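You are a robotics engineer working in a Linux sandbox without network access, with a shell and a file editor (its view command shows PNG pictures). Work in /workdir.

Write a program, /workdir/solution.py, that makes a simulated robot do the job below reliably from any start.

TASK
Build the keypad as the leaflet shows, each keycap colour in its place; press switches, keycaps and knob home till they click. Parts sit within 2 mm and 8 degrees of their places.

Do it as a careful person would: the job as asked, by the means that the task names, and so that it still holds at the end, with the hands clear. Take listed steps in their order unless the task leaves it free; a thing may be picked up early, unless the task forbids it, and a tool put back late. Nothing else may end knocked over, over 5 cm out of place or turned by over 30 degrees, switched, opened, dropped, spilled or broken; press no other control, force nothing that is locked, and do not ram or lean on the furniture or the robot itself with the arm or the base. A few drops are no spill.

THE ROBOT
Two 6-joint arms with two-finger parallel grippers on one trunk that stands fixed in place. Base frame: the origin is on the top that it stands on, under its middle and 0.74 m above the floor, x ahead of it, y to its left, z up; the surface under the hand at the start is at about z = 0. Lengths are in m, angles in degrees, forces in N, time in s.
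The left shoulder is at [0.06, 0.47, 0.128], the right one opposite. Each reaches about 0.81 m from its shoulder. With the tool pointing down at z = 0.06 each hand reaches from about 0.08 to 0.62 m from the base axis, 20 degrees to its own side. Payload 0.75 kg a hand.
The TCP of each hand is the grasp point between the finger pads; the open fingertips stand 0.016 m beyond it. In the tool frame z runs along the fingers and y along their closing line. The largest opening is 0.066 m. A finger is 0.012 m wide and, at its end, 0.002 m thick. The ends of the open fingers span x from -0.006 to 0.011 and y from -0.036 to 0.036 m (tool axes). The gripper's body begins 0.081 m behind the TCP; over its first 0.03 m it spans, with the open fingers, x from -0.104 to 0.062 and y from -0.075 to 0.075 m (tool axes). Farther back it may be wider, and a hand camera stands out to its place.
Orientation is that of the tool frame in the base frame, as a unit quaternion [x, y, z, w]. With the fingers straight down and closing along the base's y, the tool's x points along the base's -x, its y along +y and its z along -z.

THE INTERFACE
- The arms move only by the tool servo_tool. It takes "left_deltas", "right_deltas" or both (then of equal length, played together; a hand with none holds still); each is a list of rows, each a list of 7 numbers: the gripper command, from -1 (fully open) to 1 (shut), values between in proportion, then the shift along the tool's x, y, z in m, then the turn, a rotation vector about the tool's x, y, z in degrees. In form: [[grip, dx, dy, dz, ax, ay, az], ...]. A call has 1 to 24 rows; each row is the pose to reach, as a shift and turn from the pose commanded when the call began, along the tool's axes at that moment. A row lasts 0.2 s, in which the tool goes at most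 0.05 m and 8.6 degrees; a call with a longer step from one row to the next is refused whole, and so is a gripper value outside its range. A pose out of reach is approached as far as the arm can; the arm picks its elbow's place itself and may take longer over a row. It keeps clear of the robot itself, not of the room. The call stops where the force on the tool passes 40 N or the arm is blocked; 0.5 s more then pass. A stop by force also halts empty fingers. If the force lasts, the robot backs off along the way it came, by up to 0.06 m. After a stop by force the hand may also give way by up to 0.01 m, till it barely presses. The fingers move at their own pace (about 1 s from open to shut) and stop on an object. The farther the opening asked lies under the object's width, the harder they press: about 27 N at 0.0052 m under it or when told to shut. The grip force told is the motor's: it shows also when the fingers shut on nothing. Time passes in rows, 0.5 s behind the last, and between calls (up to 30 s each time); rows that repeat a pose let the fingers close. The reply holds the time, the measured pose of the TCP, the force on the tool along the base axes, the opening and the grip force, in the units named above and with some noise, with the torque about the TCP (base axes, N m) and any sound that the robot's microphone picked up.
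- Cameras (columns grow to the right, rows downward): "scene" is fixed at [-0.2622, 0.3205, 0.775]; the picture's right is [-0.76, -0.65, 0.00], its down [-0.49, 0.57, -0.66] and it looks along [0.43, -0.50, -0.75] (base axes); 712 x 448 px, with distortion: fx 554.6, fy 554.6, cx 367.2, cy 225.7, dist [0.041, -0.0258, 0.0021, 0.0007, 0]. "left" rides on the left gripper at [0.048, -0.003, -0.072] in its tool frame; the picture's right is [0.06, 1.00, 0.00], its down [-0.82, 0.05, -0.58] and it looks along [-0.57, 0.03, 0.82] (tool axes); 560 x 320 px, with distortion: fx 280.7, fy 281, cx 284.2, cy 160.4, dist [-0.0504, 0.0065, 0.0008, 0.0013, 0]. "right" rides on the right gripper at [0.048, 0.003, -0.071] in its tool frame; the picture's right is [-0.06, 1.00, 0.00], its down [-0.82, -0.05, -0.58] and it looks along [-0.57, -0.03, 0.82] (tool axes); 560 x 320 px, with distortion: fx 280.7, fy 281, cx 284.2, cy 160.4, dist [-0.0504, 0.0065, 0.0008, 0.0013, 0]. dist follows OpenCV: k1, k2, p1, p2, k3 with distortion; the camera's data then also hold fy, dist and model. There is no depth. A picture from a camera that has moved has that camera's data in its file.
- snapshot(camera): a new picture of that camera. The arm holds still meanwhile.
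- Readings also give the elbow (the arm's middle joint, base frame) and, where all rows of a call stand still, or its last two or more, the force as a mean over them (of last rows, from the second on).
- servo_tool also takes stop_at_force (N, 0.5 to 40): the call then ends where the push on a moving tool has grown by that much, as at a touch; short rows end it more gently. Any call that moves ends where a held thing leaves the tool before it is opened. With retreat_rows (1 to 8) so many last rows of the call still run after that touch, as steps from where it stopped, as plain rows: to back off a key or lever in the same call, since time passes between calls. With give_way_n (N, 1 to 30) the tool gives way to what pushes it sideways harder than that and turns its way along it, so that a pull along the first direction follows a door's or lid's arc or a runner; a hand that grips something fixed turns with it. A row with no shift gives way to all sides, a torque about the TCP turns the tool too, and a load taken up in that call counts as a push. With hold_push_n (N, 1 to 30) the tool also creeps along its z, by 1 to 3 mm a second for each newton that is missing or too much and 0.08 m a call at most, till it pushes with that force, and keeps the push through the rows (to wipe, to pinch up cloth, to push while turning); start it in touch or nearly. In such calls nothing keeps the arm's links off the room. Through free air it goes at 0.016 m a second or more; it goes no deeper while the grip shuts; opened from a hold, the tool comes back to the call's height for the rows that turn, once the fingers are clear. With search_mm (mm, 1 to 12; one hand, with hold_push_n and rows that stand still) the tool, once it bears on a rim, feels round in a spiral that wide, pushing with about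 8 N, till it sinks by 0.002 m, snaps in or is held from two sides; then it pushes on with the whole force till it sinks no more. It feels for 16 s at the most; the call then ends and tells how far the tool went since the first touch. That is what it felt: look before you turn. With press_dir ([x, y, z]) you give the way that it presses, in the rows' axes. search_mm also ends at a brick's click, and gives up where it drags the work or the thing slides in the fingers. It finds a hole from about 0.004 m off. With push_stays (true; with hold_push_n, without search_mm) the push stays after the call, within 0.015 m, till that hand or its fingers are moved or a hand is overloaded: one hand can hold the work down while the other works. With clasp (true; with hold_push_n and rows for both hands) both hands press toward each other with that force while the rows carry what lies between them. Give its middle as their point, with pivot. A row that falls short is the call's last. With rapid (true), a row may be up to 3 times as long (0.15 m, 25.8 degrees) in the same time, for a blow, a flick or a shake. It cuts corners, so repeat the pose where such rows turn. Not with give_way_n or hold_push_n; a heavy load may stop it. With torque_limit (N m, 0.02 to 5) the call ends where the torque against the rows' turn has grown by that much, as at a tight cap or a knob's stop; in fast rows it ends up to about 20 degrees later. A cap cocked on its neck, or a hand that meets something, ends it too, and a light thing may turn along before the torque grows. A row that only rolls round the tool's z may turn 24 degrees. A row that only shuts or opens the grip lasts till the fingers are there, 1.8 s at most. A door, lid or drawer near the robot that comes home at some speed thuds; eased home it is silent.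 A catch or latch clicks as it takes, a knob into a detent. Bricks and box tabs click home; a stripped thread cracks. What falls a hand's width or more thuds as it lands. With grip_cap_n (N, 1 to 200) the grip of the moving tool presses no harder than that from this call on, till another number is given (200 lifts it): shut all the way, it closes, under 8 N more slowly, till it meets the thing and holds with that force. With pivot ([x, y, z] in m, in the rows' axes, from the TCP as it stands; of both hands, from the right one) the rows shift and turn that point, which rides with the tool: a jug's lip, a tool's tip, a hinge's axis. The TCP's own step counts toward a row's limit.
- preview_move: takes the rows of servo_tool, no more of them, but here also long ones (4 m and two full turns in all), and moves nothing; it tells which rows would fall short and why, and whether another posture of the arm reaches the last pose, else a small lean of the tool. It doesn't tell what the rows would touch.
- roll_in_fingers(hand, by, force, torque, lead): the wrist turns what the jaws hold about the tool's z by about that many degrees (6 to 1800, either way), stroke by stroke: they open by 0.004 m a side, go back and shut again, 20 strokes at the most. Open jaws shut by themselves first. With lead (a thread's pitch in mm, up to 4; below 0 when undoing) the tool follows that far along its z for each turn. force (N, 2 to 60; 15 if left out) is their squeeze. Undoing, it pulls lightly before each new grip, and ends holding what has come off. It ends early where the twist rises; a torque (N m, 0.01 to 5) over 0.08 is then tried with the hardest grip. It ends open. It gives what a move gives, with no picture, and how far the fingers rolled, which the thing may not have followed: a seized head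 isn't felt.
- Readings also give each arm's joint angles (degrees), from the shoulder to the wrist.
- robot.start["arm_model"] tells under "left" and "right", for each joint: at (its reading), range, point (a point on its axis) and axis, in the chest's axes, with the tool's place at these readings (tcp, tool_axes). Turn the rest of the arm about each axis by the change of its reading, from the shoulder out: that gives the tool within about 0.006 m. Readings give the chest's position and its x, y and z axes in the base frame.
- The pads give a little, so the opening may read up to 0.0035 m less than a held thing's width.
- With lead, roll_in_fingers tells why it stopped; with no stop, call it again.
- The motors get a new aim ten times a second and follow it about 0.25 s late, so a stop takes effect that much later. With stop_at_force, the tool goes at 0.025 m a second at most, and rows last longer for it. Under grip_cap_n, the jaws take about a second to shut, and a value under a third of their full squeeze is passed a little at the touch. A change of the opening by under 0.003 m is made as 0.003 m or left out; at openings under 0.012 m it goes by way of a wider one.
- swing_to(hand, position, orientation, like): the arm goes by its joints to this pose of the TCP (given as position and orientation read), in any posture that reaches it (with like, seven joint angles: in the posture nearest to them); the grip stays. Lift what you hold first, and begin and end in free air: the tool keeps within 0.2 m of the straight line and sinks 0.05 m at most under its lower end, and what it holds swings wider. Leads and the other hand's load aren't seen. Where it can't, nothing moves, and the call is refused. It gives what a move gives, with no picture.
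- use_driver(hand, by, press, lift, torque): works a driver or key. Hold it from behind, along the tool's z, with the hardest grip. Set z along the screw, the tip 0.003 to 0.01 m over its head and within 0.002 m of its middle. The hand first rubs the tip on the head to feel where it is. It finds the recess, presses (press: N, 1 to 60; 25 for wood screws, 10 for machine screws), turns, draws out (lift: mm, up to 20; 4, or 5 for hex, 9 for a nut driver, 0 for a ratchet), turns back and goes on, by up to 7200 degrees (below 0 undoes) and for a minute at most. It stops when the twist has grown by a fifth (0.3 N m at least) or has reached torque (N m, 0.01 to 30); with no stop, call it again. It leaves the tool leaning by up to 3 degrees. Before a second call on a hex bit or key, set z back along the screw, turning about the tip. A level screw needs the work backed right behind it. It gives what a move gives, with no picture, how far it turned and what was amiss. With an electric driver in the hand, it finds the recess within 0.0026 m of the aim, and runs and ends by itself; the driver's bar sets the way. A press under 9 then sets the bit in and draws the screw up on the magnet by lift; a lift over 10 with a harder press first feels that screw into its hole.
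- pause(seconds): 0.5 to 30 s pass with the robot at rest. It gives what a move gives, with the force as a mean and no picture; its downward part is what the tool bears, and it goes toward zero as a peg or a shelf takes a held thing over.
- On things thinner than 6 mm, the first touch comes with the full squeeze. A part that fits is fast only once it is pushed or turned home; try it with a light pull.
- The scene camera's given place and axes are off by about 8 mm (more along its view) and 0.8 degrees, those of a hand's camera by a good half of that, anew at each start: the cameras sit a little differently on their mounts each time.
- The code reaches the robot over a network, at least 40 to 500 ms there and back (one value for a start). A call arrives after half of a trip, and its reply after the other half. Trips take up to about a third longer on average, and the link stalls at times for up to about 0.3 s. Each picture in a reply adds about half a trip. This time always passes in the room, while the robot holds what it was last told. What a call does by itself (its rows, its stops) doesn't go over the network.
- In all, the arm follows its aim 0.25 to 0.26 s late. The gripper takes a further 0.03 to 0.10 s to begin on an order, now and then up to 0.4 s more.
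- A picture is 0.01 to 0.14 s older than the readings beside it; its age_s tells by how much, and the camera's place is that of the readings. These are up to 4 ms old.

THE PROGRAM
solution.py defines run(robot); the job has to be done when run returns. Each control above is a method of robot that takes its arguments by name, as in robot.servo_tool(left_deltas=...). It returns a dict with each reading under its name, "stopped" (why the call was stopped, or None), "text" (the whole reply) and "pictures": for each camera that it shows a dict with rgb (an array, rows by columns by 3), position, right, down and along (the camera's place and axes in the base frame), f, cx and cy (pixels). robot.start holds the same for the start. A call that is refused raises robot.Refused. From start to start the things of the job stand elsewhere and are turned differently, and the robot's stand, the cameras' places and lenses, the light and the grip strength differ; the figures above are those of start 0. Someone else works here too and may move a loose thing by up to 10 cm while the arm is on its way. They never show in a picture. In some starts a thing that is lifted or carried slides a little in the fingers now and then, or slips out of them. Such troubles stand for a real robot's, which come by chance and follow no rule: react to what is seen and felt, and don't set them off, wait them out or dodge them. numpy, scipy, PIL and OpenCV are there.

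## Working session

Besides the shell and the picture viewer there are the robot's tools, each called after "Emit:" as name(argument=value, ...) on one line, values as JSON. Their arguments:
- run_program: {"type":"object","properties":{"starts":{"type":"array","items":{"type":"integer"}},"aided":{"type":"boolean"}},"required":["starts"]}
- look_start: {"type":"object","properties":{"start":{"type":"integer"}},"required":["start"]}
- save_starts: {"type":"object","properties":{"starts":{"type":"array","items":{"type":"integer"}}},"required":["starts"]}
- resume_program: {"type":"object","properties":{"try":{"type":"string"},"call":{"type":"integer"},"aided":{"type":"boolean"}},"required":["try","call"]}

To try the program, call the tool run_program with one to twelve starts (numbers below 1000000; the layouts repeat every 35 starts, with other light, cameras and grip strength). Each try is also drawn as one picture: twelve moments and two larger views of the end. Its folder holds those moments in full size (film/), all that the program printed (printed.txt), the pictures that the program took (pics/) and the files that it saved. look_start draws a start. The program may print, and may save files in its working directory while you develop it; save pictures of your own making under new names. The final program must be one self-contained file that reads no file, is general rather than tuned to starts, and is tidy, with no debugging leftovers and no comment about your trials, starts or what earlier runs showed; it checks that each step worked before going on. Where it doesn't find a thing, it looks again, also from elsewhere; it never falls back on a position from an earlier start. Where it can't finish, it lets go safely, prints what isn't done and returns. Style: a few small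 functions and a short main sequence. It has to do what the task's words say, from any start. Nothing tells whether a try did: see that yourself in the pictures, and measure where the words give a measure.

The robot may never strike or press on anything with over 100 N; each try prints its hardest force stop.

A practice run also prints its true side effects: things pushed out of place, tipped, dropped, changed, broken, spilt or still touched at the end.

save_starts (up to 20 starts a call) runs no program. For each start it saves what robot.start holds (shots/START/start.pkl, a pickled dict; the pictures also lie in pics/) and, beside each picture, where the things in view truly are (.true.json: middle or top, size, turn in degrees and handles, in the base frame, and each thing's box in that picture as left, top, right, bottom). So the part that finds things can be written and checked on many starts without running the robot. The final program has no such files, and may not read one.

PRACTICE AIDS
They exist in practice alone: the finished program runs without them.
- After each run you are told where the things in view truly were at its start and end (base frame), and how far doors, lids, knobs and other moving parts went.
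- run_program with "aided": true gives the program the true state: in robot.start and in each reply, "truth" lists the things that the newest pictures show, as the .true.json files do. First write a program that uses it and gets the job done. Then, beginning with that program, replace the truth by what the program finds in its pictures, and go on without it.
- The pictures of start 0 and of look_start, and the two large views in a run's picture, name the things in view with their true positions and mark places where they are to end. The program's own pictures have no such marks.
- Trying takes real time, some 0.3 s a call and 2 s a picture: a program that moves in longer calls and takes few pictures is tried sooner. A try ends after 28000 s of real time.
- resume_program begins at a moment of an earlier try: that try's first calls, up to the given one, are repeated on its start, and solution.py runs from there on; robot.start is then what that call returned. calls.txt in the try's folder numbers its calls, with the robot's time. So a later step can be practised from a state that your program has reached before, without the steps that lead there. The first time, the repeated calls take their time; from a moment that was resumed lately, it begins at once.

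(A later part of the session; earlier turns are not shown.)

View /workdir/runs/045_start181/film.png

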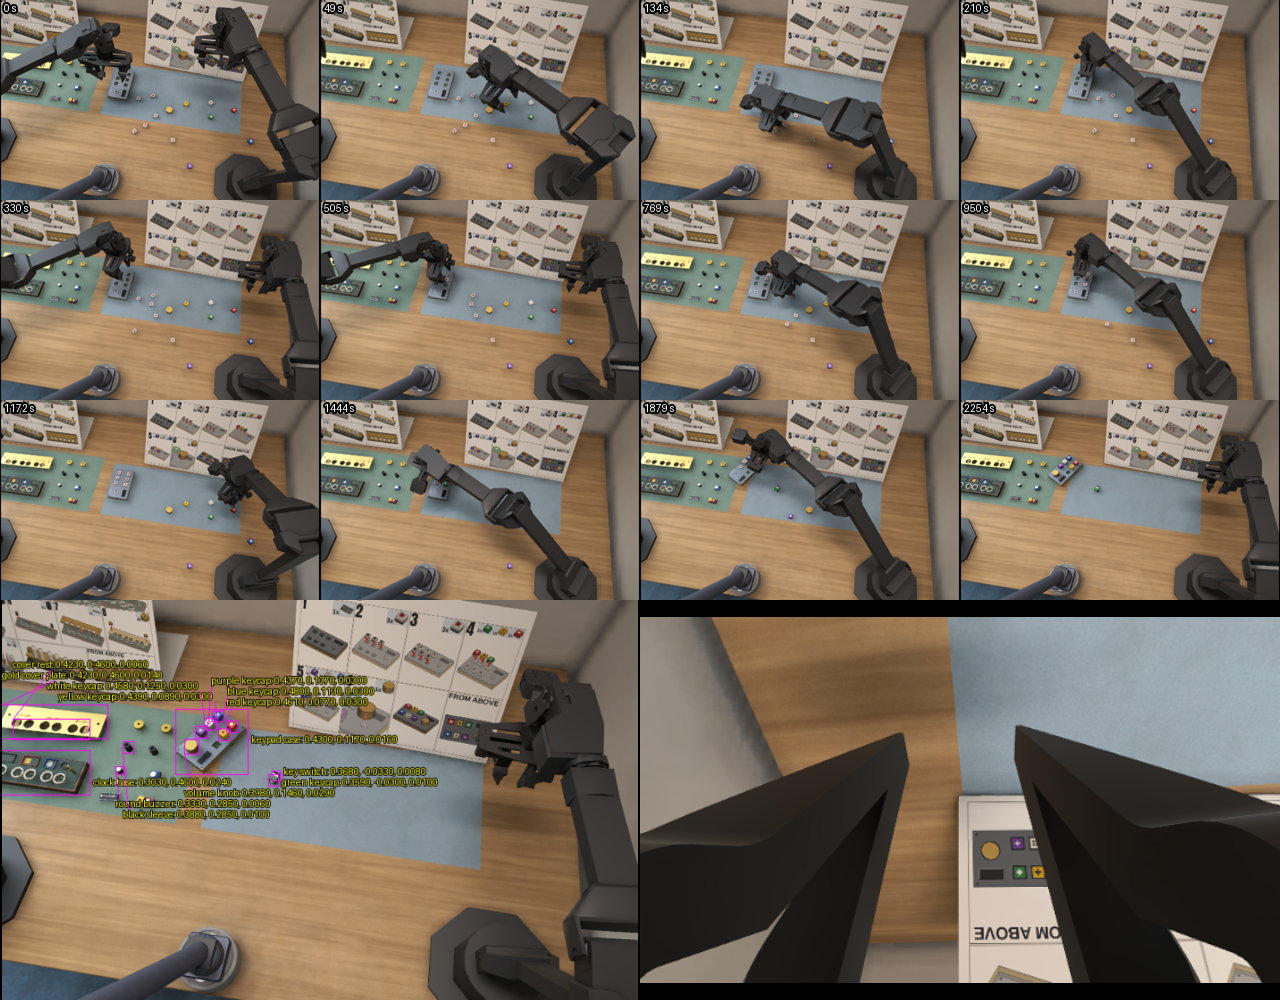

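```bash
cd /workdir && sed -n 420,900p solution.py
```

```text
        certainty = np.linalg.inv(prior)
        for reach in reaches:
            self.view = view @ from_twist(self.twist)
            pixels, normals, seen = shot.trace(shape, self.view)
            seen &= shot.shows(pixels)
            if seen.sum() < 8:
                self.support, self.matched = 0.0, 0
                return
            offsets, contrast = shot.nearest_edges(pixels[seen], normals[seen], reach)
            slopes = self.slopes(shot, shape.points[seen], normals[seen])
            misses = offsets
            for _ in range(3):
                weights = self.weights(shape.edge_of[seen], contrast, misses / (0.3 * reach))
                self.covariance = np.linalg.inv(slopes.T @ (slopes * weights[:, None]) + certainty)
                step = self.covariance @ (slopes.T @ (weights * offsets) - certainty @ self.twist)
                misses = offsets - slopes @ step
            self.view = self.view @ from_twist(step)
            self.twist = to_twist(inverse(view) @ self.view)
        hits, marked = (np.abs(misses) < 0.8) & (contrast > 10), shape.marked[seen]
        self.matched, self.support = hits.sum(), (hits.mean() + hits[marked].sum() / max(marked.sum(), 4)) / 2

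    def slopes(self, shot, points, normals):
        """How far each edge point moves across its edge for each component of a twist."""
        placed = apply(self.view, points)
        pull = np.c_[normals, -np.sum(normals * placed[:, :2], axis=1) / placed[:, 2]] * shot.focal[0] / placed[:, 2:]
        pull = pull @ self.view[:3, :3]
        return np.c_[pull, np.cross(points, pull)]

    def weights(self, edge_of, contrast, misses):
        """Faint and stray points count less, and the points of one edge share an error."""
        weights = np.clip((contrast - 6) / 20, 0, 1) / (1 + misses ** 2) ** 2 / self.PIXEL_NOISE ** 2
        return weights / (1 + np.bincount(edge_of, weights)[edge_of] * self.EDGE_BIAS ** 2)


def rough_twists(shot, shape, view, prior, tries=40, keep=3):
    """The twists within the prior at which the shape lies best on the picture's edges."""
    pixels, _, seen = shot.trace(shape, view)
    inside = np.all((pixels > -30) & (pixels < np.array(shot.clear.shape[::-1]) + 30), axis=1) & seen
    if inside.sum() < 8:
        return []
    middle = shape.points[inside].mean(axis=0)
    slide = np.array([shot.project(apply(view @ from_twist(step), middle)) for step in np.eye(6) * 1e-5])
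    slide = (slide - shot.project(apply(view, middle))).T / 1e-5
    spread = slide @ prior @ slide.T
    to_shift = prior @ slide.T @ np.linalg.inv(spread)
    reach = int(min(3.5 * np.sqrt(spread.diagonal().max()) + 2, 60))
    shifts = np.mgrid[-reach:reach + 1, -reach:reach + 1][::-1].reshape(2, -1).T
    unlikely = 0.002 * inside.sum() * np.sum(shifts @ np.linalg.inv(spread + np.eye(2)) * shifts, axis=1)
    draws = np.random.default_rng(0).multivariate_normal(np.zeros(6), 1.5 * prior, tries)
    found = []
    for twist in [np.zeros(6), *(draws - draws @ slide.T @ to_shift.T)]:
        pixels, normals, seen = shot.trace(shape, view @ from_twist(twist))
        scores = shifted_scores(shot.maps(), pixels[seen], normals[seen], -reach, (2 * reach + 1,) * 2)
        scores = scores.ravel() - unlikely
        start = view @ from_twist(twist + to_shift @ shifts[scores.argmax()])
        wanted = shot.project(apply(view @ from_twist(twist), middle)) + shifts[scores.argmax()]
        start[:2, 3] += (wanted - shot.project(apply(start, middle))) * apply(start, middle)[2] / shot.focal
        found.append((scores.max(), to_twist(inverse(view) @ start)))
    return [twist for _, twist in sorted(found, key=lambda item: -item[0])[:keep]]


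def best_fit(shot, shape, view, prior, tries=12):
    """The best of the fits from several beginnings; after a wide search, also of one that may jump to farther edges."""
    def merit(fit):
        return fit.matched * fit.support

    twists = [np.zeros(6), *rough_twists(shot, shape, view, prior, tries)]
    best = max((Fit(shot, shape, view, prior, twist) for twist in twists), key=merit)
    if tries < 40:
        return best
    return max(best, Fit(shot, shape, view, prior, best.twist, (6, 5, 4, 3, 2, 1.5, 1.5)), key=merit)


# ---------------------------------------------------------------- what is known

class Estimate:
    """One Kalman filter for the errors of both arms and the places of all things."""

    def __init__(self):
        self.mean, self.covariance = np.zeros(0), np.zeros((0, 0))

    def add(self, spread):
        index = len(self.mean) + np.arange(len(spread))
        self.mean, self.covariance = np.pad(self.mean, (0, len(spread))), np.pad(self.covariance, (0, len(spread)))
        self.blur(index, spread)
        return index

    def blur(self, index, spread):
        self.covariance[index, index] += np.square(spread)

    def restart(self, index, spread):
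        self.mean[index] = self.covariance[index] = self.covariance[:, index] = 0
        self.blur(index, spread)

    def predict(self, placing, index):
        """A pose that depends on these entries, the covariance of its twist, and that with all entries."""
        expected = placing(self.mean)
        back, slopes = inverse(expected), np.zeros((6, len(self.mean)))
        for entry in index:
            change = back @ placing(self.mean + 1e-6 * (np.arange(len(self.mean)) == entry))
            slopes[:, entry] = np.r_[change[:3, 3], change[2, 1], change[0, 2], change[1, 0]] / 1e-6
        return expected, slopes @ self.covariance @ slopes.T, self.covariance @ slopes.T

    def correct(self, prior, link, twist, posterior):
        gain = link @ np.linalg.inv(prior)
        self.mean = self.mean + gain @ twist
        self.covariance = self.covariance - gain @ (prior - posterior) @ gain.T


def spread(sideways, height, lean, turn):
    """Standard deviations for a twist, from mm and degrees."""
    return np.array([sideways * MM, sideways * MM, height * MM, lean * DEG, lean * DEG, turn * DEG])


class Thing:
    """Something with a known shape, placed in the base frame or, while held, in a tool's frame."""

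    SLACK = np.diag(spread(0.1, 0.2, 0.15, 0.05) ** 2)

    def __init__(self, estimate, shape, fewest_points=15):
        self.estimate, self.shape, self.fewest_points = estimate, shape, fewest_points
        self.index = estimate.add(np.zeros(6))
        self.origin, self.holder = np.eye(4), None

    def put(self, origin, doubt, holder=None):
        self.origin, self.holder = origin, holder
        self.estimate.restart(self.index, doubt)

    def place(self, state=None):
        return self.origin @ from_twist((self.estimate.mean if state is None else state)[self.index])

    def expected_in(self, shot):
        def view(state):
            camera = shot.arm.mount(state) if self.holder else shot.camera(state)
            return inverse(camera) @ self.place(state)

        view, prior, link = self.estimate.predict(view, np.r_[shot.arm.index, self.index])
        return view, prior + self.SLACK, link

    def observe(self, shot, support=0.6, tries=12, fewest=None):
        """Learns from the thing's look in a picture; gives the fit, or None if it is not where expected."""
        view, prior, link = self.expected_in(shot)
        fit = best_fit(shot, self.shape, view, prior, tries)
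        surprise = fit.twist @ np.linalg.solve(prior, fit.twist)
        if fit.support < support or fit.matched < (fewest or self.fewest_points) or surprise > 40:
            return None
        self.estimate.correct(prior, link, fit.twist, fit.covariance)
        return fit


# ---------------------------------------------------------------- the arms

OPENING = 0.066
LIGHT, GENTLE, FIRM = 3, 6, 200


class Blocked(Exception):
    """An arm could not get to where it was sent."""


class Slipped(Exception):
    """The part in the hand has left the fingers."""


class Ear:
    """Counts the clicks of parts that go home, less the pops of those that come loose."""

    def __init__(self):
        self.clicks = 0

    def listen(self, reply):
        heard = " ".join(re.findall(r"heard: (.*)", reply["text"]))
        self.clicks += heard.count("snap") - heard.count("pop")


class Arm:
    """One arm. Poses are true ones; joint angles are those that the motors read."""

    ROW_SHIFT, ROW_TURN, MOST_ROWS = 0.035, 8.0 * DEG, 24
    OFFSETS = np.array([1.2, 1.2, 1.2, 2.0, 2.0, 2.5]) * DEG
    FLEX = np.array([3.0, 2.0, 1.0]) * DEG
    MOUNT = spread(4, 6, 0.5, 0.5)
    STIFFNESS = np.array([56, 345, 295, 13, 48, 13.5])

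    def __init__(self, robot, side, estimate, ear):
        self.robot, self.side, self.estimate, self.ear = robot, side, estimate, ear
        self.outward = 1 if side == "left" else -1
        self.shoulder = np.array([0.06, 0.47 * self.outward, 0.128])
        self.index = estimate.add(np.r_[self.OFFSETS, self.FLEX, self.MOUNT])
        self.learnt_lag = np.zeros((2, 6))
        self.grip, self.squeeze, self.q, self.upset = -1.0, FIRM, None, True
        self.read(robot.start)
        self.command = self.q
        self.given_mount = inverse(forward(self.shoulder, self.q)) @ camera_pose(robot.start["pictures"][side])
        self.mount_readings = []

    # what the readings mean

    def errors(self, q, state=None):
        own = (self.estimate.mean if state is None else state)[self.index]
        fore = np.sin(q[1] + q[2])
        loads = (0.3 * (np.sin(q[1] + 0.2) + fore) - 0.35, fore - 0.95, np.sin(q[1] + q[2] + q[4]))
        return own[:6] + np.insert(own[6:9] * loads, (0, 2, 3), 0)

    def tool(self, q=None, state=None):
        q = self.q if q is None else q
        return forward(self.shoulder, q + self.errors(q, state))

    def mount(self, state=None):
        return self.given_mount @ from_twist((self.estimate.mean if state is None else state)[self.index[9:]])

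    def camera(self, q, state=None):
        return self.tool(q, state) @ self.mount(state)

    def joints_for(self, tool):
        q = backward(self.shoulder, tool)
        return q - self.errors(q - self.errors(q))

    def drift(self, angle):
        """The errors change a little whenever the joints turn."""
        self.estimate.blur(self.index[:6], np.full(6, 0.1 * DEG * np.sqrt(angle)))

    def read(self, reply):
        side = self.side
        tool = pose(reply[side + "_position"], Rotation.from_quat(reply[side + "_orientation"]).as_matrix())
        mirror = np.where([1, 0, 0, 1, 0, 1], -self.outward, 1)
        self.posture = list(reply[side + "_joint angles"])
        q = fused_joints(self.shoulder, mirror * np.radians(np.delete(self.posture, 2)), tool)
        if self.q is not None:
            self.drift(min(np.abs(q - self.q)[:5].max(), 0.6) + 0.1 * abs(q[5] - self.q[5]))
        self.q, self.width = q, reply[side + "_gripper_width"]
        self.force, self.pinch = np.array(reply[side + "_wrist_force"]), reply[side + "_finger_force"]
        self.ear.listen(reply)

    def snapshot(self):
        """A picture; its camera's place is read back into joint angles by the usual offset between the two."""
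        reply = self.call(self.robot.snapshot, camera=self.side)
        self.ear.listen(reply)
        picture = reply["pictures"][self.side]
        tool = camera_pose(picture) @ inverse(self.given_mount)
        self.mount_readings.append(to_twist(inverse(forward(self.shoulder, self.q)) @ tool))
        self.q = backward(self.shoulder, tool @ inverse(from_twist(np.median(self.mount_readings, axis=0))))
        return Shot(self, picture)

    def look(self):
        shot = self.snapshot()
        shot.cover_fingers()
        return shot

    # moving

    def lag(self, q, direction):
        """How far each joint stays from its command after turning in a direction (+1, -1, or 0 at rest)."""
        reach = 0.3 * (np.sin(q[1] + 0.2) + np.sin(q[1] + q[2]))
        usual = np.array([[-0.22, 1.7 * reach - 0.75, -0.3, -0.3, -0.3, -0.3],
                          [0.25, 4.8 * reach, 0.8, 0.3, 0.35, 0.3]])
        forth, back = usual * DEG + self.learnt_lag
        return (forth + back + direction * (forth - back)) / 2

    def rows(self, commands):
        """Joint commands as the argument that the robot takes."""
        back = inverse(forward(self.shoulder, self.command))
        twists = [to_twist(back @ forward(self.shoulder, q)) for q in commands]
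        rows = [[self.grip, *twist[:3].tolist(), *np.degrees(twist[3:]).tolist()] for twist in twists]
        return {self.side + "_deltas": rows}

    def call(self, control, **arguments):
        try:
            return control(**arguments)
        except self.robot.Refused as reason:
            self.upset = True
            raise Blocked(reason) from None

    def send(self, commands):
        """Plays joint commands, one a row; tells whether all were played."""
        for first in range(0, len(commands), self.MOST_ROWS):
            batch = commands[first:first + self.MOST_ROWS]
            reply = self.call(self.robot.servo_tool, **self.rows(batch), grip_cap_n=self.squeeze)
            self.read(reply)
            self.command = batch[-1]
            if reply["stopped"] or "out of reach" in reply["text"]:
                self.command, self.upset = self.q, True
                if "left the tool" in reply["text"]:
                    raise Slipped()
                return False
        return True

    def short_rows(self, commands):
        """Asks the robot which of these commands, counted from 1, it would not follow."""
        text = self.call(self.robot.preview_move, **self.rows(commands))["text"]
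        short = re.search(r"fall short: row ([\d, ]+)", text)
        return [int(row) for row in re.findall(r"\d+", short[1])] if short else []

    def can_follow(self, route):
        commands = self.commands(route, self.ROW_SHIFT)[0]
        return not self.short_rows(commands[::-1][::1 + len(commands) // self.MOST_ROWS][::-1])

    def can_reach(self, tool, force):
        """Whether the robot would let the tool come down to a pose, push there with a force, and rise again."""
        above, near, there = (self.joints_for(raised(tool, height)) for height in (0.12, 0.025, 0))
        commands = [*np.linspace(self.command, above, 7)[1:], near, self.pushing(there, force),
                    *(q - self.lag(q, -self.sinking(q).clip(-1, 1)) for q in (there, near))]
        return max(self.short_rows(commands), default=0) < 8

    def steps(self, start, end, shift):
        """Joint angles from start to end, in steps that fit a row."""
        marks = [forward(self.shoulder, q) for q in np.linspace(start, end, 5)]
        twists = np.array([to_twist(inverse(a) @ b) for a, b in zip(marks, marks[1:])])
        need = max(np.linalg.norm(twists[:, :3], axis=1).max() / shift,
                   np.linalg.norm(twists[:, 3:], axis=1).max() / self.ROW_TURN)
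        return list(np.linspace(start, end, int(4.2 * need) + 2)[1:])

    def commands(self, route, shift):
        """Commands that lead each joint along a route by its friction and ease into the end, and its last way."""
        path = [self.q]
        for goal in route:
            path += self.steps(path[-1], goal, shift)
        path[-1:] = [path[-2] + (path[-1] - path[-2]) * share for share in (0.6, 0.9, 1.0)]
        direction, commands, anchor = np.zeros(6), [self.command], self.q
        for q in path[1:]:
            turned = np.abs(q - anchor) > 0.03 * DEG
            direction, anchor = np.where(turned, np.sign(q - anchor), direction), np.where(turned, q, anchor)
            commands += self.steps(commands[-1], q - self.lag(q, direction), 0.047)
        return commands[1:], direction

    def follow(self, route, shift=ROW_SHIFT):
        """Goes through joint angles; tells whether it got to the last."""
        start, (commands, direction) = self.q, self.commands(route, shift)
        arrived = self.send(commands)
        if arrived:
            self.learn_lag(direction, np.abs(route[-1] - start), self.q - route[-1])
        return arrived

    def learn_lag(self, direction, travel, miss):
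        gain = np.where(travel > 0.3 * DEG, 0.7, 0.4) * (np.abs(miss) < 1.5 * DEG)
        self.learnt_lag += gain * miss * np.array([np.where(direction == sign, 1, 0.25) for sign in (1, -1)])

    def move(self, tool, shift=0.012):
        """A short, straight move."""
        return self.follow([self.joints_for(tool)], shift)

    def sinking(self, q):
        """How the joints turn for each metre that the tool goes straight down."""
        return np.linalg.solve(jacobian(self.shoulder, q), np.r_[-forward(self.shoulder, q)[2, :3], 0, 0, 0])

    def pushing(self, q, force):
        """The command that makes the fingertips push straight down with a force."""
        push = -force * forward(self.shoulder, q)[2, :3]
        give = jacobian(self.shoulder, q).T @ np.r_[push, np.cross(TIPS, push)] / self.STIFFNESS
        return q - self.lag(q, self.sinking(q).clip(-1, 1)) + give

    def lower(self, by):
        """Lowers the command without turning it, which the motors follow most smoothly, bears down and eases off."""
        start = forward(self.shoulder, self.command)
        deepest = by + min(3.5 * MM, 8 / (self.STIFFNESS @ self.sinking(self.q) ** 2))
        depths = np.r_[np.linspace(0, deepest, 7)[1:], deepest, deepest, deepest, by]
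        self.send([backward(self.shoulder, raised(start, -depth)) for depth in depths])

    def relax(self):
        """Commands the place where the arm is, so that it pushes on nothing."""
        self.send(self.steps(self.command, self.q - self.lag(self.q, 0), 0.01))

    def press(self, way):
        """Pushes straight down ever harder, until a click, the force's limit, or a place well beyond the way."""
        lowest = self.tool()[2, 3] - way - 2 * MM
        for force in (8, 13, 18, 23, 28):
            rows = self.steps(self.command, self.pushing(self.q, force), 0.004)
            played = self.send(rows + rows[-1:] * 2)
            if not played or self.ear.clicks > 0 or np.linalg.norm(self.force) > 31 or self.tool()[2, 3] < lowest:
                break
        self.relax()

    def set_opening(self, width):
        self.grip = float(np.clip(1 - 2 * width / OPENING, -1, 1))

    def open_to(self, width):
        self.set_opening(width)
        self.send([self.command])

    def shut(self, squeeze):
        """Closes the fingers until they hold with that many newtons, while the arm keeps its place."""
        self.relax()
        self.grip, self.squeeze = 1.0, squeeze
        for _ in range(3):
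            before = self.width
            self.send([self.command])
            if self.pinch > squeeze / 2 or before - self.width < 0.3 * MM:
                break

    def swing(self, tool):
        """Goes to a pose in free air. Unlike rows, this works when a stop has left the commanded pose unknown."""
        command = self.joints_for(tool) - self.lag(self.q, 0)
        goal = forward(self.shoulder, command)
        try:
            self.read(self.robot.swing_to(hand=self.side, position=goal[:3, 3].tolist(), like=self.posture,
                                          orientation=Rotation.from_matrix(goal[:3, :3]).as_quat().tolist()))
        except self.robot.Refused:
            return False
        self.command, self.upset = command, False
        return True

    def calibrate_mount(self):
        """Finds where the camera truly sits, from the look of the fingers."""
        fingers = Thing(self.estimate, None)
        fingers.put(np.eye(4), np.zeros(6), holder=self)
        for width in (0.02, 0.044, OPENING):
            self.open_to(width)
            fingers.shape = fingers_shape(self.width)
            fingers.observe(self.snapshot(), tries=40)


# ---------------------------------------------------------------- keeping clear

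CRUISE = 0.058
BODY = np.array([(x, side * y, z) for side in (-1, 1) for x, y, z in (
    (-104, 22, -85), (-65, 22, -85), (-104, 22, -125), (62, 20, -68), (62, 20, -110), (25, 75, -81), (-25, 75, -81),
    (25, 40, -81), (-25, 40, -81), (25, 75, -111), (-25, 75, -111), (35, 35, -200), (-35, 35, -200))]) * MM

# Sections of a finger, from its tip on: from x, to x, thickness, and z.
FINGER_SECTIONS = ((-3, 9, 2.5, 16), (-6, 10, 6, 8), (-8, 11, 9, 1), (-11, 13, 13, -8), (-14, 14, 17, -16),
                   (-17, 15, 27, -29), (-20, 15, 38, -42))
FINGER_POINTS = np.array([(x, side * y, z) for side in (-1, 1) for low, high, back, z in FINGER_SECTIONS
                          for x in (low, (low + high) / 2, high) for y in (0.01, back)]) * MM
LEAFLET_LEAN, LEAFLET_WIDTH, LEAFLET_HEIGHT = 27 * DEG, 0.42, 0.265


def tips_at(point, yaw, tilt=0.0):
    """The tool pose that has the fingertips at a point."""
    return pointing_down(point, yaw, tilt) @ pose(-TIPS)


def lifted(tool, height):
    return raised(tool, max(0.0, height - apply(tool, TIPS)[2]))


def hand_points(tool, opening):
    return apply(tool, np.r_[BODY, FINGER_POINTS + np.sign(FINGER_POINTS) * (0, opening / 2, 0)])


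def before_leaflet(points, half_width):
    """How far points keep from a leaflet, in the frame of the middle of its foot."""
    x, y, z = points.T
    in_front = z * np.sin(LEAFLET_LEAN) - x * np.cos(LEAFLET_LEAN)
    return np.max([in_front, z - LEAFLET_HEIGHT, np.abs(y) - half_width], axis=0).min()


def beside_box(hand, place, size):
    """How far the points of a hand keep from a box, less a berth for those of the gripper's body."""
    berths = 0.02 * (np.arange(len(hand)) < len(BODY))[:, None] * (1, 1, 0.3)
    return np.max(np.abs(apply(inverse(place), hand)) - size - berths, axis=1).min()


class Room:
    """What the arms must keep clear of: their own bases, the mast, the wall, the leaflets and the table."""

    MOST_SWING = 75.5 * DEG
    BERTH = 0.03

    def __init__(self):
        self.wall = -0.6
        self.leaflets = [(flat(0.395, 0.0, 0.0), 0.6), (flat(0.415, 0.47, 0.0), 0.275)]

    def from_leaflets(self, points):
        return min(before_leaflet(apply(inverse(foot), points), half_width) for foot, half_width in self.leaflets)

    def on_open_table(self, point):
        x, y, _ = point
        off_the_robot = np.hypot(x, y) > 0.07 and np.hypot(x - 0.06, abs(y) - 0.47) > 0.11
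        return off_the_robot and x > -0.06 and y > self.wall + 0.025 and self.from_leaflets([point]) > 0

    def margin(self, arm, tool, opening, boxes=(), berth=BERTH):
        """Roughly how many metres a pose has to spare, also from boxes, with a berth around the arm itself."""
        q = arm.joints_for(tool)
        leeway = min(q[2] - 32 * DEG, 176 * DEG - q[2], 75 * DEG - abs(q[3]),
                     q[4] - 15 * DEG, 123 * DEG - q[4], 170 * DEG - abs(q[5]))
        limits = min(self.MOST_SWING + arm.outward * q[0], (50 * DEG - arm.outward * q[0]) * 0.3, 0.1 * leeway)
        if limits < -0.002:
            return limits
        hand, upper_arm = hand_points(tool, opening), about_z(q[0]) @ about_y(q[1])[:, 2]
        offsets, body = hand - arm.shoulder, hand[:len(BODY)]
        from_base = np.maximum(np.hypot(*offsets[:, :2].T) - 0.112 + 0.3 * hand[:, 2], hand[:, 2] - 0.085)
```

```bash
cd /workdir && sed -n 900,1500p solution.py
```

```text
        from_base = np.maximum(np.hypot(*offsets[:, :2].T) - 0.112 + 0.3 * hand[:, 2], hand[:, 2] - 0.085)
        on_arm = np.outer(np.clip(offsets @ upper_arm, -0.04, 0.3), upper_arm)
        from_arm = np.linalg.norm(offsets - on_arm, axis=1) - 0.035
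        from_mast = np.hypot(hand[:, 0] + 0.2 * hand[:, 2], hand[:, 1]).min() - 0.055
        from_wall = min(hand[:, 1].min(), arm.shoulder[1] + 0.3 * upper_arm[1] - 0.03) - self.wall - 0.007
        return min(limits, min(from_base.min(), from_arm.min()) - berth, body[:, 2].min() - 0.014, from_mast, from_wall,
                   self.from_leaflets(hand) - 0.006, *(beside_box(hand, *box) - 0.002 for box in boxes))

    def strain(self, arm, tool, opening, boxes):
        """How awkward it is to come down to a pose; infinite if that can't be done."""
        spare = self.margin(arm, lifted(raised(tool, 0.03), CRUISE), opening, berth=0)
        if spare > 0:
            spare = min(spare, self.margin(arm, tool, opening, boxes, berth=0))
        if spare <= 0:
            return np.inf
        q, cramped = arm.joints_for(tool), max(0, -self.margin(arm, tool, opening))
        return max(0, 60 * DEG - q[2]) + 0.5 * abs(q[3]) + 0.05 * abs(q[5]) + 100 * max(0, 0.004 - spare) + 15 * cramped

    def allows(self, arm, tool, opening, force):
        """Within the berth, the robot has the last word on whether it keeps clear of itself."""
        return self.margin(arm, tool, opening, berth=self.BERTH + force * MM) > 0 or arm.can_reach(tool, force)

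    def vantage(self, arm, point, distance, slant=0.0, yaw=None):
        """The pose from which the camera sees a point, as nearly as can be at that slant and facing that way."""
        choices = []
        for turn, lean in product(np.arange(0, 360, 20) * DEG, np.array([0, 12, 24, 36, 48]) * DEG):
            eye = point - distance * about_z(turn) @ (np.sin(lean), 0, -np.cos(lean))
            tool = lifted(pointing_down(eye, turn, lean - 25 * DEG) @ pose(-arm.mount()[:3, 3]), CRUISE)
            if self.margin(arm, tool, OPENING) > 0.002:
                wrong_way = 0.1 * np.abs(arm.joints_for(tool) - arm.q).max() if yaw is None else 1 - np.cos(turn - yaw)
                choices.append((abs(lean - slant) + wrong_way, tool))
        return min(choices, key=lambda choice: choice[0], default=(0, None))[1]

    def level_path(self, arm, corners):
        """Joint angles through the corners, with the fingertips kept from sagging in between."""
        path = [corners[0]]
        for start, end in zip(corners, corners[1:]):
            tools = [arm.tool(q) for q in np.linspace(start, end, 2 + int(np.abs(end - start)[:5].max() / (10 * DEG)))]
            levels = np.linspace(*(max(CRUISE, apply(tool, TIPS)[2]) for tool in (tools[0], tools[-1])), len(tools))
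            for tool, level in zip(tools[1:], levels[1:]):
                path.append(arm.joints_for(raised(tool, level - apply(tool, TIPS)[2])))
        return path

    def paths(self, arm, goal, height):
        """Ways to a place above the goal, straight or by a detour at that height; the clearest come first."""
        def tightness(path):
            return round(sum(max(0, 0.002 - self.margin(arm, arm.tool(q), arm.width)) for q in path), 3)

        ways = []
        for ends in sorted({height, CRUISE}, reverse=True):
            start, end = (arm.joints_for(lifted(tool, ends)) for tool in (arm.tool(), goal))
            middle = (start + end) / 2
            ways.append([start, end])
            for reach in (0.33, 0.27, 0.4):
                point = arm.shoulder * (1, 1, 0) + about_z(middle[0]) @ (reach, 0, height)
                detour = arm.joints_for(tips_at(point, middle[0]))
                ways.append([start, np.r_[detour[:5], middle[5]], end])
                ways.append([start, np.r_[start[0], detour[1:5], start[5]], np.r_[end[0], detour[1:5], end[5]], end])
        return sorted((self.level_path(arm, way) for way in ways), key=tightness)

    def back_off(self, arm, height):
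        """After a stop: rises to a height, and steps to where there is more room."""
        arm.move(lifted(arm.tool(), height - 0.015))
        tools = [pose(about_z(way) @ (0.02, 0, 0)) @ lifted(arm.tool(), height) for way in np.arange(8) * np.pi / 4]
        for tool in sorted(tools, key=lambda tool: -self.margin(arm, tool, arm.width)):
            if arm.swing(tool):
                return

    def travel(self, arm, goal, height=CRUISE):
        """Rises, crosses and comes down to the goal; if something is in the way, once more higher up."""
        for height in (height, 0.13):
            if arm.upset:
                self.back_off(arm, CRUISE)
            routes = [path + [arm.joints_for(goal)] for path in self.paths(arm, goal, height)]
            if arm.follow(next((route for route in routes[:7] if arm.can_follow(route)), routes[0])):
                return
        raise Blocked()


# ---------------------------------------------------------------- finding things

WORK_AREA = np.array([[-0.06, -0.60], [0.56, 0.34]])
HUES = {"red": 3, "yellow": 44, "green": 140, "blue": 222, "purple": 272}


class TopView:
    """A picture redrawn from straight above, true to scale for things of one height (mm)."""

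    def __init__(self, shot, height, pitch):
        self.pitch = pitch
        x, y = np.meshgrid(*(np.float32(np.arange(low, high, pitch * MM)) for low, high in WORK_AREA.T))
        points = apply(np.float32(inverse(shot.camera())), np.stack([x, y, np.full_like(x, height * MM)], axis=-1))
        pixels = shot.project(points)
        clear = shot.shows(pixels) & (points[..., 2] > 0.03) & (np.linalg.norm(points, axis=-1) < 0.45)
        left, top, width, depth = cv2.boundingRect(clear.astype(np.uint8)) if clear.sum() > 100 else (0, 0, 9, 9)
        window = np.s_[top:top + depth, left:left + width]
        self.corner, self.size = WORK_AREA[0] + np.array([left, top]) * pitch * MM, (width, depth)
        self.maps = edge_maps(sample(shot.image, pixels[window]), clear[window])

    def matches(self, rings, yaws, least, apart):
        """The places where outlines lie on the picture's edges, best first."""
        shape, tables = Shape(outline(*rings), spacing=1.6 * self.pitch), []
        for yaw in yaws:
            points, along = shape.points @ about_z(yaw).T / (self.pitch * MM), shape.along @ about_z(yaw).T
            normals = along[:, 1::-1] * (1, -1)
            tables.append(shifted_scores(self.maps, points[:, :2], normals, 0, self.size) / len(points))
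        scores, best = np.max(tables, axis=0), np.argmax(tables, axis=0)
        peaks = (scores > least) & (scores == cv2.dilate(scores, np.ones((int(apart / self.pitch),) * 2)))
        return [flat(*self.corner + np.array([u, v]) * self.pitch * MM, yaws[best[v, u]])
                for v, u in sorted(np.argwhere(peaks), key=lambda peak: -scores[tuple(peak)])]


def fit_at(shot, shape, place, doubt, tries=6):
    return best_fit(shot, shape, inverse(shot.camera()) @ place, np.diag(doubt ** 2), tries)


def levelled(place):
    return flat(*place[:2, 3], heading(place))


def find_case(shot, shape):
    """How many edge points of the case a picture shows, and its place."""
    places = TopView(shot, PLATE, 2.5).matches([rectangle(132, 78, 0)], np.arange(0, 180, 3) * DEG, 0.1, 40)[:3]
    fits = [fit_at(shot, shape, place @ flat(0, 0, turn), spread(3, 8, 2.5, 2), 10)
            for place in places for turn in (0, np.pi)]
    return max([(fit.matched * (fit.support > 0.62), levelled(shot.camera() @ fit.view)) for fit in fits],
               key=lambda found: found[0], default=(0, None))


def colours_at(shot, view, points):
    """The colours of those points (mm) that the picture shows, if that is most of them."""
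    pixels = shot.project(apply(view, points * MM))
    shown = shot.shows(pixels)
    return sample(shot.image, pixels[shown][None])[0].clip(1) if shown.mean() > 0.55 else np.full((1, 3), np.nan)


def part_name(shot, view, kind):
    """What the colours on its top say that a part of this kind is; None if they don't fit the kind."""
    top, radius = (16, 9) if kind is KNOB else (11, 5.2) if kind is SWITCH else (10, 6)
    rim = np.median(colours_at(shot, view, circle(2 * radius, top)), axis=0)
    middle = np.mean(colours_at(shot, view, np.vstack([circle(size, top) for size in (2, 4, 6)])), axis=0)
    if np.isnan(rim + middle).any():
        return None
    hue, saturation, _ = cv2.cvtColor(np.float32([[rim / 255]]), cv2.COLOR_RGB2HSV)[0, 0]
    shade = min(HUES, key=lambda name: abs((hue - HUES[name] + 180) % 360 - 180)) if saturation > 0.33 else "white"
    red_middle, darker = middle[0] / middle[1] > 1.3 * rim[0] / rim[1], middle[0] / rim[0]
    if kind is KNOB:
        return "knob" if (shade == "yellow" or rim.min() > 170) and darker > 0.7 else None
    if kind is SWITCH:
        return "switch" if shade == "white" and red_middle else None
    marks = {"white": not red_middle and 0.65 < darker < 0.97, "yellow": darker < 0.92}
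    return shade + " keycap" if marks.get(shade, middle.min() > 1.3 * rim.min()) else None


def looks_like(shot, fit, name):
    return fit.support > kind_of(name).clear and part_name(shot, fit.view, kind_of(name)) == name


def floor_is_hidden(shots, socket):
    """Whether pictures show a switch's socket, but none of them the green circuit board at its bottom."""
    grid, shares = np.array(list(product(np.linspace(-4, 4, 7), np.linspace(-4, 4, 7), [15.6]))), []
    for shot in shots:
        red, green, blue = colours_at(shot, inverse(shot.camera()) @ socket, grid).T
        if not np.isnan(green).any():
            shares.append(np.mean(2 * green > 1.12 * (red + blue)))
    return max(shares, default=1) < 0.3


def find_parts(shot):
    """The parts that stand upright in a picture: name, place and how well they fit."""
    top, quarter = TopView(shot, 11, 1.0), np.arange(0, 90, 10) * DEG
    for kind, rings, yaws in ((SWITCH, [square(14.4, 0), square(6.9, 0)], quarter), (CAP, [square(15.5, 0)], quarter),
                              (KNOB, [circle(25.8, 0)], [0.0])):
        for place in top.matches(rings, yaws, 0.24, 25)[:15]:
            ray = place[:3, 3] + (0, 0, 11 * MM) - shot.camera()[:3, 3]
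            place = pose(ray * (1, 1, 0) / ray[2] * (kind is KNOB) * 5 * MM) @ place
            if part_name(shot, inverse(shot.camera()) @ place, kind):
                fit = fit_at(shot, kind.shape, place, spread(1, 1.5, 0.3, 4), 3)
                name = part_name(shot, fit.view, kind)
                if name and fit.support > 0.5:
                    yield name, levelled(shot.camera() @ fit.view), fit.support


def leaflet_outline(count):
    """Points along the foot and the sides of the leaflet, and the directions into the paper."""
    up, across = np.array([np.sin(LEAFLET_LEAN), 0, np.cos(LEAFLET_LEAN)]), np.array([0, 1, 0])
    shares = np.linspace(0.02, 0.98, count)[:, None]
    foot = across * LEAFLET_WIDTH * (shares - 0.5)
    sides = [side * across * LEAFLET_WIDTH / 2 + up * 0.25 * shares for side in (-1, 1)]
    return np.vstack([foot, *sides]), np.repeat([up, across, -across], count, axis=0)


def leaflet_scores(shots, places):
    """For each place of the leaflet's foot: how clearly paper begins along all its edges."""
    points, inward = leaflet_outline(20)
    probes = np.float32(np.c_[np.r_[points + 5 * MM * inward, points - 5 * MM * inward], np.ones(2 * len(points))])
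    steps, counts = np.zeros((2, len(places), len(points)))
    for shot in shots:
        seen = np.swapaxes((np.float32(inverse(shot.camera()) @ places) @ probes.T)[:, :3], 1, 2)
        pixels = shot.project(seen)
        paper, beside = np.split(np.log(sample(shot.image.min(axis=2) + 10, pixels).clip(1)), 2, axis=1)
        both = np.logical_and(*np.split(shot.shows(pixels) & (seen[..., 2] > 0.03), 2, axis=1))
        steps, counts = steps + both * np.clip(paper - beside, -0.3, 0.3), counts + both
    return np.sum(steps / (counts + 0.5), axis=1) / (np.sum(counts > 0, axis=1) + 15)


def find_leaflet(shots):
    """The pose of the middle of the leaflet's foot. None if it is not seen."""
    grid = product(np.arange(0.38, 0.56, 0.004), np.arange(-0.32, 0.1, 0.006), np.linspace(-4.5, 4.5, 7) * DEG)
    places = np.array([flat(*place) for place in grid])
    scores = np.concatenate([leaflet_scores(shots, batch) for batch in np.array_split(places, 12)])
    return places[scores.argmax()] if scores.max() > 0.05 else None


def find_wall(shots):
    """The y of the wall on the right, a little beyond where the table's colour ends. None if it is not seen."""
    x, y = np.meshgrid(np.arange(0.18, 0.5, 0.004), np.arange(-0.7, -0.55, 0.002))
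    steps, counts = np.zeros((2, len(y) - 4))
    for shot in shots:
        points = apply(inverse(shot.camera()), np.stack([x, y, 0 * x], axis=-1))
        pixels = shot.project(points)
        colours, shown = np.log(sample(shot.image + 10, pixels).clip(1)), shot.shows(pixels) & (points[..., 2] > 0.03)
        warmth, both = colours[..., 0] - colours[..., 2], shown[4:] & shown[:-4]
        steps, counts = steps + np.sum(both * (warmth[4:] - warmth[:-4]), axis=1), counts + both.sum(axis=1)
    steps /= counts + 3
    return y[steps.argmax() + 2, 0] - 0.02 if steps.max() > 0.15 else None


# ---------------------------------------------------------------- finding a part that has fallen

# Paints as tones: red and blue less green, over the sum of all three, and the log of that sum over its median.
PAINTS = {"red": (0.33, -0.02, -0.55), "yellow": (0.11, -0.26, -0.1), "green": (-0.18, -0.18, -0.5),
          "blue": (-0.08, 0.18, -0.35), "purple": (0.11, 0.18, -0.4), "white": (0.01, -0.02, 0.15),
          "black": (0.0, -0.01, -1.3), "brass": (0.1, -0.18, 0.0)}


def paints_of(name):
    """The paints of a part, in the order of its shape's solids."""
    paints = {"switch": ["black", "white", "red"], "knob": ["brass"]}.get(name, name.split()[:1])
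    return [PAINTS[paint] for paint in paints]


def tones(image, level):
    red, green, blue = np.moveaxis(np.float32(image), 2, 0)
    total = red + green + blue + 20
    return np.dstack([(red - green) / total, (blue - green) / total, np.log(total / level)])


def likeness(shot, paints, span):
    """For each paint, from -1 to 1: how much likelier a pixel shows it than something much wider than span pixels."""
    cell, clear = np.array([0.012, 0.012, 0.15]), shot.clear > 0
    level = np.median(shot.image.sum(axis=2)[clear]) + 20
    own = tones(blurred(shot.image, 0.6), level)
    broad = tones(cv2.medianBlur(np.uint8(shot.image), int(span) * 2 + 1), level)
    counts, _ = np.histogramdd((broad[clear] / cell + 32).clip(0, 63), [np.arange(65)] * 3)
    shares = gaussian_filter(counts, 1) / clear.sum()
    usual = np.log(shares[tuple((own / cell + 32).clip(0, 63).astype(int).transpose(2, 0, 1))] / cell.prod() + 1)
    maps = []
    for paint in paints:
        scatter = np.r_[0.025 + 0.15 * np.abs(paint[:2]), 0.45]
        maps.append(-0.5 * np.sum(((own - paint) / scatter) ** 2, axis=2) - np.log(15.7 * scatter.prod()) - usual)
< truncated lines 262-304 >
...s), key=lambda peak: -patches[tuple(peak)]):
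            ground = ground_under(shot.points_at((u, v), (PLATE + 7) * MM), self.case)
            point = shot.points_at((u, v), ground + 7 * MM)[0]
            if np.linalg.norm(point - shot.camera()[:3, 3]) < 0.3:
                yield point

    def match(self, shot, point, reach=9):
        """For each stance, with its middle within so many mm of a point: the best score, and the middle's pixel."""
        back = inverse(shot.camera())
        centre, scale = shot.project(apply(back, point)), MM * shot.focal[0] / max(apply(back, point)[2], 0.08)
        span, reach = self.kind.width * scale, int(reach * scale)
        size, corner = int(2.2 * span), np.round(centre - int(1.1 * span))
        gains = likeness(shot, self.paints, span)
        gains = np.dstack([gains, -gains.max(axis=2).clip(0)])
        window = cv2.warpAffine(gains, np.c_[np.eye(2), reach - corner], (size + 2 * reach,) * 2)
        repeats, found = np.where(np.hypot(*self.shape.points[:, :2].T) < 6 * MM, 3, 1), []
        for rotation in self.rotations:
            view = back @ pose(point, rotation) @ pose(-self.middle * MM)
            pixels, normals, seen = shot.trace(self.shape, view)
            counted = np.repeat(np.arange(len(seen)), seen * repeats)
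            edges = shifted_scores(shot.maps(), pixels[counted], normals[counted], -reach, (2 * reach + 1,) * 2)
            paint = cv2.matchTemplate(window, silhouettes(shot, self.shape, view, corner, size), cv2.TM_CCORR)
            scores = 4 * (edges / (seen.sum() + 10)) + paint / span ** 2
            found.append((scores.max(), *centre - reach + np.unravel_index(scores.argmax(), scores.shape)[::-1]))
        return np.array(found)

    def best(self, shots, point):
        """The stance that several pictures agree on best: score, the level pose under its middle, lean and roll."""
        heights = -(self.rotations[:, 2] @ (np.vstack(self.shape.solids) - self.middle).T).min(axis=1) * MM
        grounds, likenesses, sightings, choices = np.arange(0, 34, 3) * MM, [], [], []
        for shot in shots:
            match = self.match(shot, point, 12)
            likenesses.append(match[:, 0])
            sightings.append([shot.points_at(match[:, 1:], ground + heights) for ground in grounds])
        for ground, points in zip(grounds, np.swapaxes(sightings, 0, 1)):
            middles = points.mean(axis=0)
            scatter = np.linalg.norm(points - middles, axis=2).mean(axis=0) / MM
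            propped = (ground - ground_under(middles, self.case)) / MM
            doubts = 0.3 * (scatter - 1).clip(0) + np.maximum(0.03 * propped, -0.1 * propped)
            scores = np.mean(likenesses, axis=0) - doubts
            yaw, lean, roll = self.angles[scores.argmax()]
            choices.append((scores.max(), flat(*middles[scores.argmax(), :2], yaw, ground), lean, roll))
        return max(choices, key=lambda choice: choice[0])


# ---------------------------------------------------------------- the bench

SPOTS = [(0.40, -0.45), (0.40, -0.25), (0.40, -0.05), (0.40, 0.15), (0.25, 0.15), (0.25, -0.05), (0.25, -0.25),
         (0.25, -0.45), (0.20, -0.53), (0.05, -0.35), (0.10, -0.25), (0.10, -0.05), (0.10, 0.15)]
LOOKOUT, SLANT = 0.25, 24 * DEG


class Lost(Exception):
    """A thing is not where it was known to be."""

    def __init__(self, thing):
        super().__init__()
        self.thing = thing


class Stuck(Exception):
    """The job can't be taken further."""


class Part(Thing):
    TAKEN, CREPT, SLID = np.array([[1, 0.4, 1, 0.3, 0.5, 1], [0.15, 0.05, 0.15, 0, 0.15, 0.1],
                                   [3, 0.5, 3, 0.5, 10, 5]]) * np.repeat([MM, DEG], 3)

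    def __init__(self, estimate, name, place, trust):
        super().__init__(estimate, shape_of(name))
        self.name, self.kind, self.trust, self.hold_known = name, kind_of(name), trust, False
        self.size, self.slimmest = half_size(self.kind), (self.kind.width - 6) * MM
        self.put(place, spread(5, 0.2, 0.1, 4))

    def recognised(self, shot):
        """Finds the part more exactly in a close picture; tells whether it is there and what it was taken for."""
        fit = self.observe(shot, 0.45, tries=30)
        return fit is not None and looks_like(shot, fit, self.name)

    def feels_right(self, width, skew):
        """Whether fingers that have shut gently on the part can stand this far apart."""
        return opening(self.kind, -3.5) < width < opening(self.kind, 1, skew)

    def check_hold(self, shot):
        """Finds how the part lies in the fingers: as before, or else where it has slid to."""
        self.estimate.blur(self.index, self.CREPT)
        before = self.place()
        fit = self.observe(shot, tries=2)
        if not fit:
            self.put(before, self.SLID, self.holder)
            fit = self.observe(shot, tries=60)
            if not fit:
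                self.put(before, self.TAKEN, self.holder)
        self.hold_known = fit is not None


class Fallen(Part):
    """A part that does not stand on the table as it should. Its frame is level, and lies under its middle."""

    SLACK = np.diag(spread(0.7, 0.7, 5, 3) ** 2)

    def __init__(self, estimate, name, place, lean, roll):
        super().__init__(estimate, name, place, trust=np.inf)
        self.upright, self.slimmest = self.shape, 5 * MM
        self.put(place, spread(2, 1, 0.1, 4))
        self.lay(about_y(lean) @ about_z(roll))
        self.kind = self.kind._replace(width=max(self.kind.width, 2 * self.size[1] / MM))

    def lay(self, stance):
        placing = pose(rotation=stance) @ pose((0, 0, -self.kind.body / 2))
        self.stance, self.middle = stance, -apply(placing, np.vstack(self.upright.solids))[:, 2].min()
        placing = raised(placing, self.middle)
        self.shape = Shape(apply(placing, self.upright.edges), [apply(placing, solid) for solid in self.upright.solids])
        self.size = np.abs(np.vstack(self.shape.solids)).max(axis=0) * MM
        self.kind = self.kind._replace(grip=max(3, self.middle - 3.5), turns=4)

    def tip(self, turn, angle):
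        """The fingers have taken it at that turn; it now counts as level once they have tipped it by an angle."""
        middle = self.place() @ pose((0, 0, self.middle * MM), about_y(-angle))
        self.lay(about_y(angle) @ about_z(-turn) @ self.stance)
        self.put(middle @ pose((0, 0, -self.middle * MM)), self.TAKEN, self.holder)

    def recognised(self, shot):
        """The picture can only refine its place; the fingers will tell whether it is there."""
        self.observe(shot, 0.55)
        return True

    def feels_right(self, width, skew):
        return width > self.slimmest

    def check_hold(self, shot):
        """It is carried without a look."""


class Bench:
    """The arms and the things on the table, as far as they are known."""

    def __init__(self, robot):
        self.estimate, self.room, self.ear = Estimate(), Room(), Ear()
        self.arms = [Arm(robot, side, self.estimate, self.ear) for side in ("right", "left")]
        self.case, self.case_known = Thing(self.estimate, case_shape(), 45), False
        self.parts, self.seated, self.doubted, self.dismissed = [], [], [], []
        self.arm, self.calibrated = self.arms[0], set()

    def boxes(self, but=None, case=None):
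        """The room taken by the case (where it is, or at that place), its shaft and the parts: places, half sizes."""
        case = self.case.place() if case is None else case
        found = [(case, np.array([66, 39, PLATE]) * MM), (case @ in_case(SHAFT, 0), np.array([3, 3, 32]) * MM)]
        found += [(case @ in_case(xy, part.kind.home), part.size) for part, xy in self.seated if part is not but]
        return found + [(part.place(), part.size) for part in self.parts if part is not but and not part.holder]

    def held(self):
        return next((part for part in self.parts if part.holder), None)

    def forget(self, thing):
        if thing is self.case:
            self.case_known = False
        else:
            self.parts.remove(thing)
            (self.dismissed if isinstance(thing, Fallen) else self.doubted).append(thing.place())

    def open_steps(self):
        return [step for step in STEPS if step not in [(part.name, xy) for part, xy in self.seated]]

    def wanted(self, name):
        return sum(step == name for step, _ in self.open_steps())

    def candidates(self, name):
        """The part in the hand, or else the likeliest parts of that name, as many as are still to go in."""
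        named = sorted((part for part in self.parts if part.name == name), key=lambda part: -part.trust)
        return [self.held()] if self.held() else named[:self.wanted(name)]

    def set_seated(self, seated):
        self.seated = seated
        self.case.shape = case_shape([(part.shape, (*xy, part.kind.home)) for part, xy in seated])

    # the arms

    def park(self, arm):
        self.room.travel(arm, pointing_down((0.33, 0.44 * arm.outward, 0.2), 0.0), height=0.12)

    def can_see(self, arm, xy):
        return self.room.vantage(arm, np.r_[xy, 0.01], 0.17) is not None

    def use(self, arm):
        """Makes an arm the working one. At its first use it is calibrated, on the case or else on a part."""
        if arm is not self.arm:
            self.park(self.arm)
            self.arm = arm
        if not arm.mount_readings:
            arm.calibrate_mount()
        if self.case_known and arm not in self.calibrated:
            parts = sorted(self.parts, key=lambda part: distance_between(part.place(), pose(arm.shoulder)))
            for thing in [thing for thing in (self.case, *parts) if self.can_see(arm, thing.place()[:2, 3])][:3]:
                if self.study(thing, 0.2, 5):
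                    break

    def turn_to(self, xy):
        """With empty hands, changes arms if only the other one can see a place."""
        if not self.held():
            self.use(next((arm for arm in (self.arm, *self.arms) if self.can_see(arm, xy)), self.arm))
            self.arm.set_opening(OPENING)

    # looking

    def look(self):
        """A picture in which the part in the hand, if any, is checked and then covered."""
        shot, part = self.arm.look(), self.held()
        if part:
            if self.arm.width < part.slimmest:
                raise Lost(part)
            part.check_hold(shot)
            shot.cover_solid(part.expected_in(shot)[0], np.vstack(part.shape.solids) * MM)
        return shot

    def look_from_above(self, xy, distance, slant=0.0, yaw=None):
        tool = self.room.vantage(self.arm, np.r_[xy, 0.01], distance, slant, yaw)
        if tool is not None:
            with suppress(Blocked):
                self.room.travel(self.arm, tool)
        return self.look()

    def look_aslant(self, place, distance, turn):
        """A slanted view of a place, once the hand has turned round it by an angle."""
        return self.look_from_above(place[:2, 3], distance, SLANT, heading(self.arm.tool()) + turn)

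    def look_again(self, *view):
        """A view from above in a search; the case, if it shows, corrects the camera's place."""
        shot = self.look_from_above(*view)
        self.cover_leaflets(shot)
        if self.case_known:
            self.case.observe(shot, 0.7)
        return shot

    def study(self, thing, distance, views):
        """Looks at a thing from several sides, which calibrates the arm; tells whether it was there.

        As a wrong first match would spoil all others, each picture has a chance to come first.
        """
        shots = [self.look_aslant(thing.place(), distance, np.pi + 1.3 * (view > 0)) for view in range(views)]
        estimate = self.estimate
        outcomes = [(views / 2, estimate.mean, estimate.covariance)]
        for first in range(views):
            seen, estimate.mean, estimate.covariance = 0, *map(np.copy, outcomes[0][1:])
            for shot in shots[first:] + shots[:first]:
                self.arm.drift(0.6)
                seen += thing.observe(shot, 0.6, tries=40) is not None
            outcomes.append((seen, estimate.mean, estimate.covariance))
            if seen == views:
                break
        seen, estimate.mean, estimate.covariance = max(outcomes, key=lambda outcome: outcome[0])
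        if seen > views / 2:
            self.calibrated.add(self.arm)
        return seen > views / 2

    def look_at_case(self, shot=None):
        """Follows the case, which a touch may have nudged."""
        shot = shot or self.look()
        for nudge, fewest in ((0.3, 25), (4, 40)):
            self.estimate.blur(self.case.index, spread(nudge, 0, 0, 0.6 * nudge))
            if self.case.observe(shot, 0.55, fewest=fewest):
                return shot
        raise Lost(self.case)

    def cover_leaflets(self, shot):
        for foot, half_width in self.room.leaflets:
            if half_width < 0.3:
                corners = product((0, LEAFLET_HEIGHT), (-half_width, half_width))
                board = np.array([(z * np.tan(LEAFLET_LEAN), y, z) for z, y in corners])
                shot.cover_solid(inverse(shot.camera()) @ foot, board, 1)

    def spot_case(self, shots, views):
        """Takes the likeliest case in these pictures, if a closer look bears it out."""
        sightings = [find_case(shot, self.case.shape) for shot in shots]
        for matched, place in sorted(sightings, key=lambda found: -found[0])[:3]:
            if matched > 120 and not self.case_known:
                self.turn_to(place[:2, 3])
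                self.case.put(place, spread(25, 0.2, 0.05, 5))
                self.case_known = self.study(self.case, 0.17, views)

    def trust_in(self, name, place, sightings):
        """How well sightings bear out a part at a place, less for each time that none was there."""
        seen = sum(fit - 0.5 for other, at, fit in sightings if other == name and distance_between(at, place) < 0.012)
        return seen - 0.1 * sum(distance_between(at, place) < 0.018 for at in self.doubted)

    def spot_parts(self, shots):
        """Adds the parts that these pictures show and that are not known yet."""
        sightings, keypad = [], np.r_[rectangle(134, 80, 0), rectangle(134, 80, PLATE), rectangle(114, 60, 37)] * MM
        for shot in map(copy, shots):
            shot.cover_solid(inverse(shot.camera()) @ self.case.place(), keypad, 1)
            sightings += find_parts(shot)
        trusts = [self.trust_in(name, place, sightings) for name, place, _ in sightings]
        for trust, (name, place, _) in sorted(zip(trusts, sightings), key=lambda item: -item[0] - item[1][2]):
            is_new = all(part.holder or distance_between(part.place(), place) > 0.018 for part in self.parts)
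            if is_new and trust > 0.18:
                self.parts.append(Part(self.estimate, name, place, trust))

    def examine(self, name, point):
```

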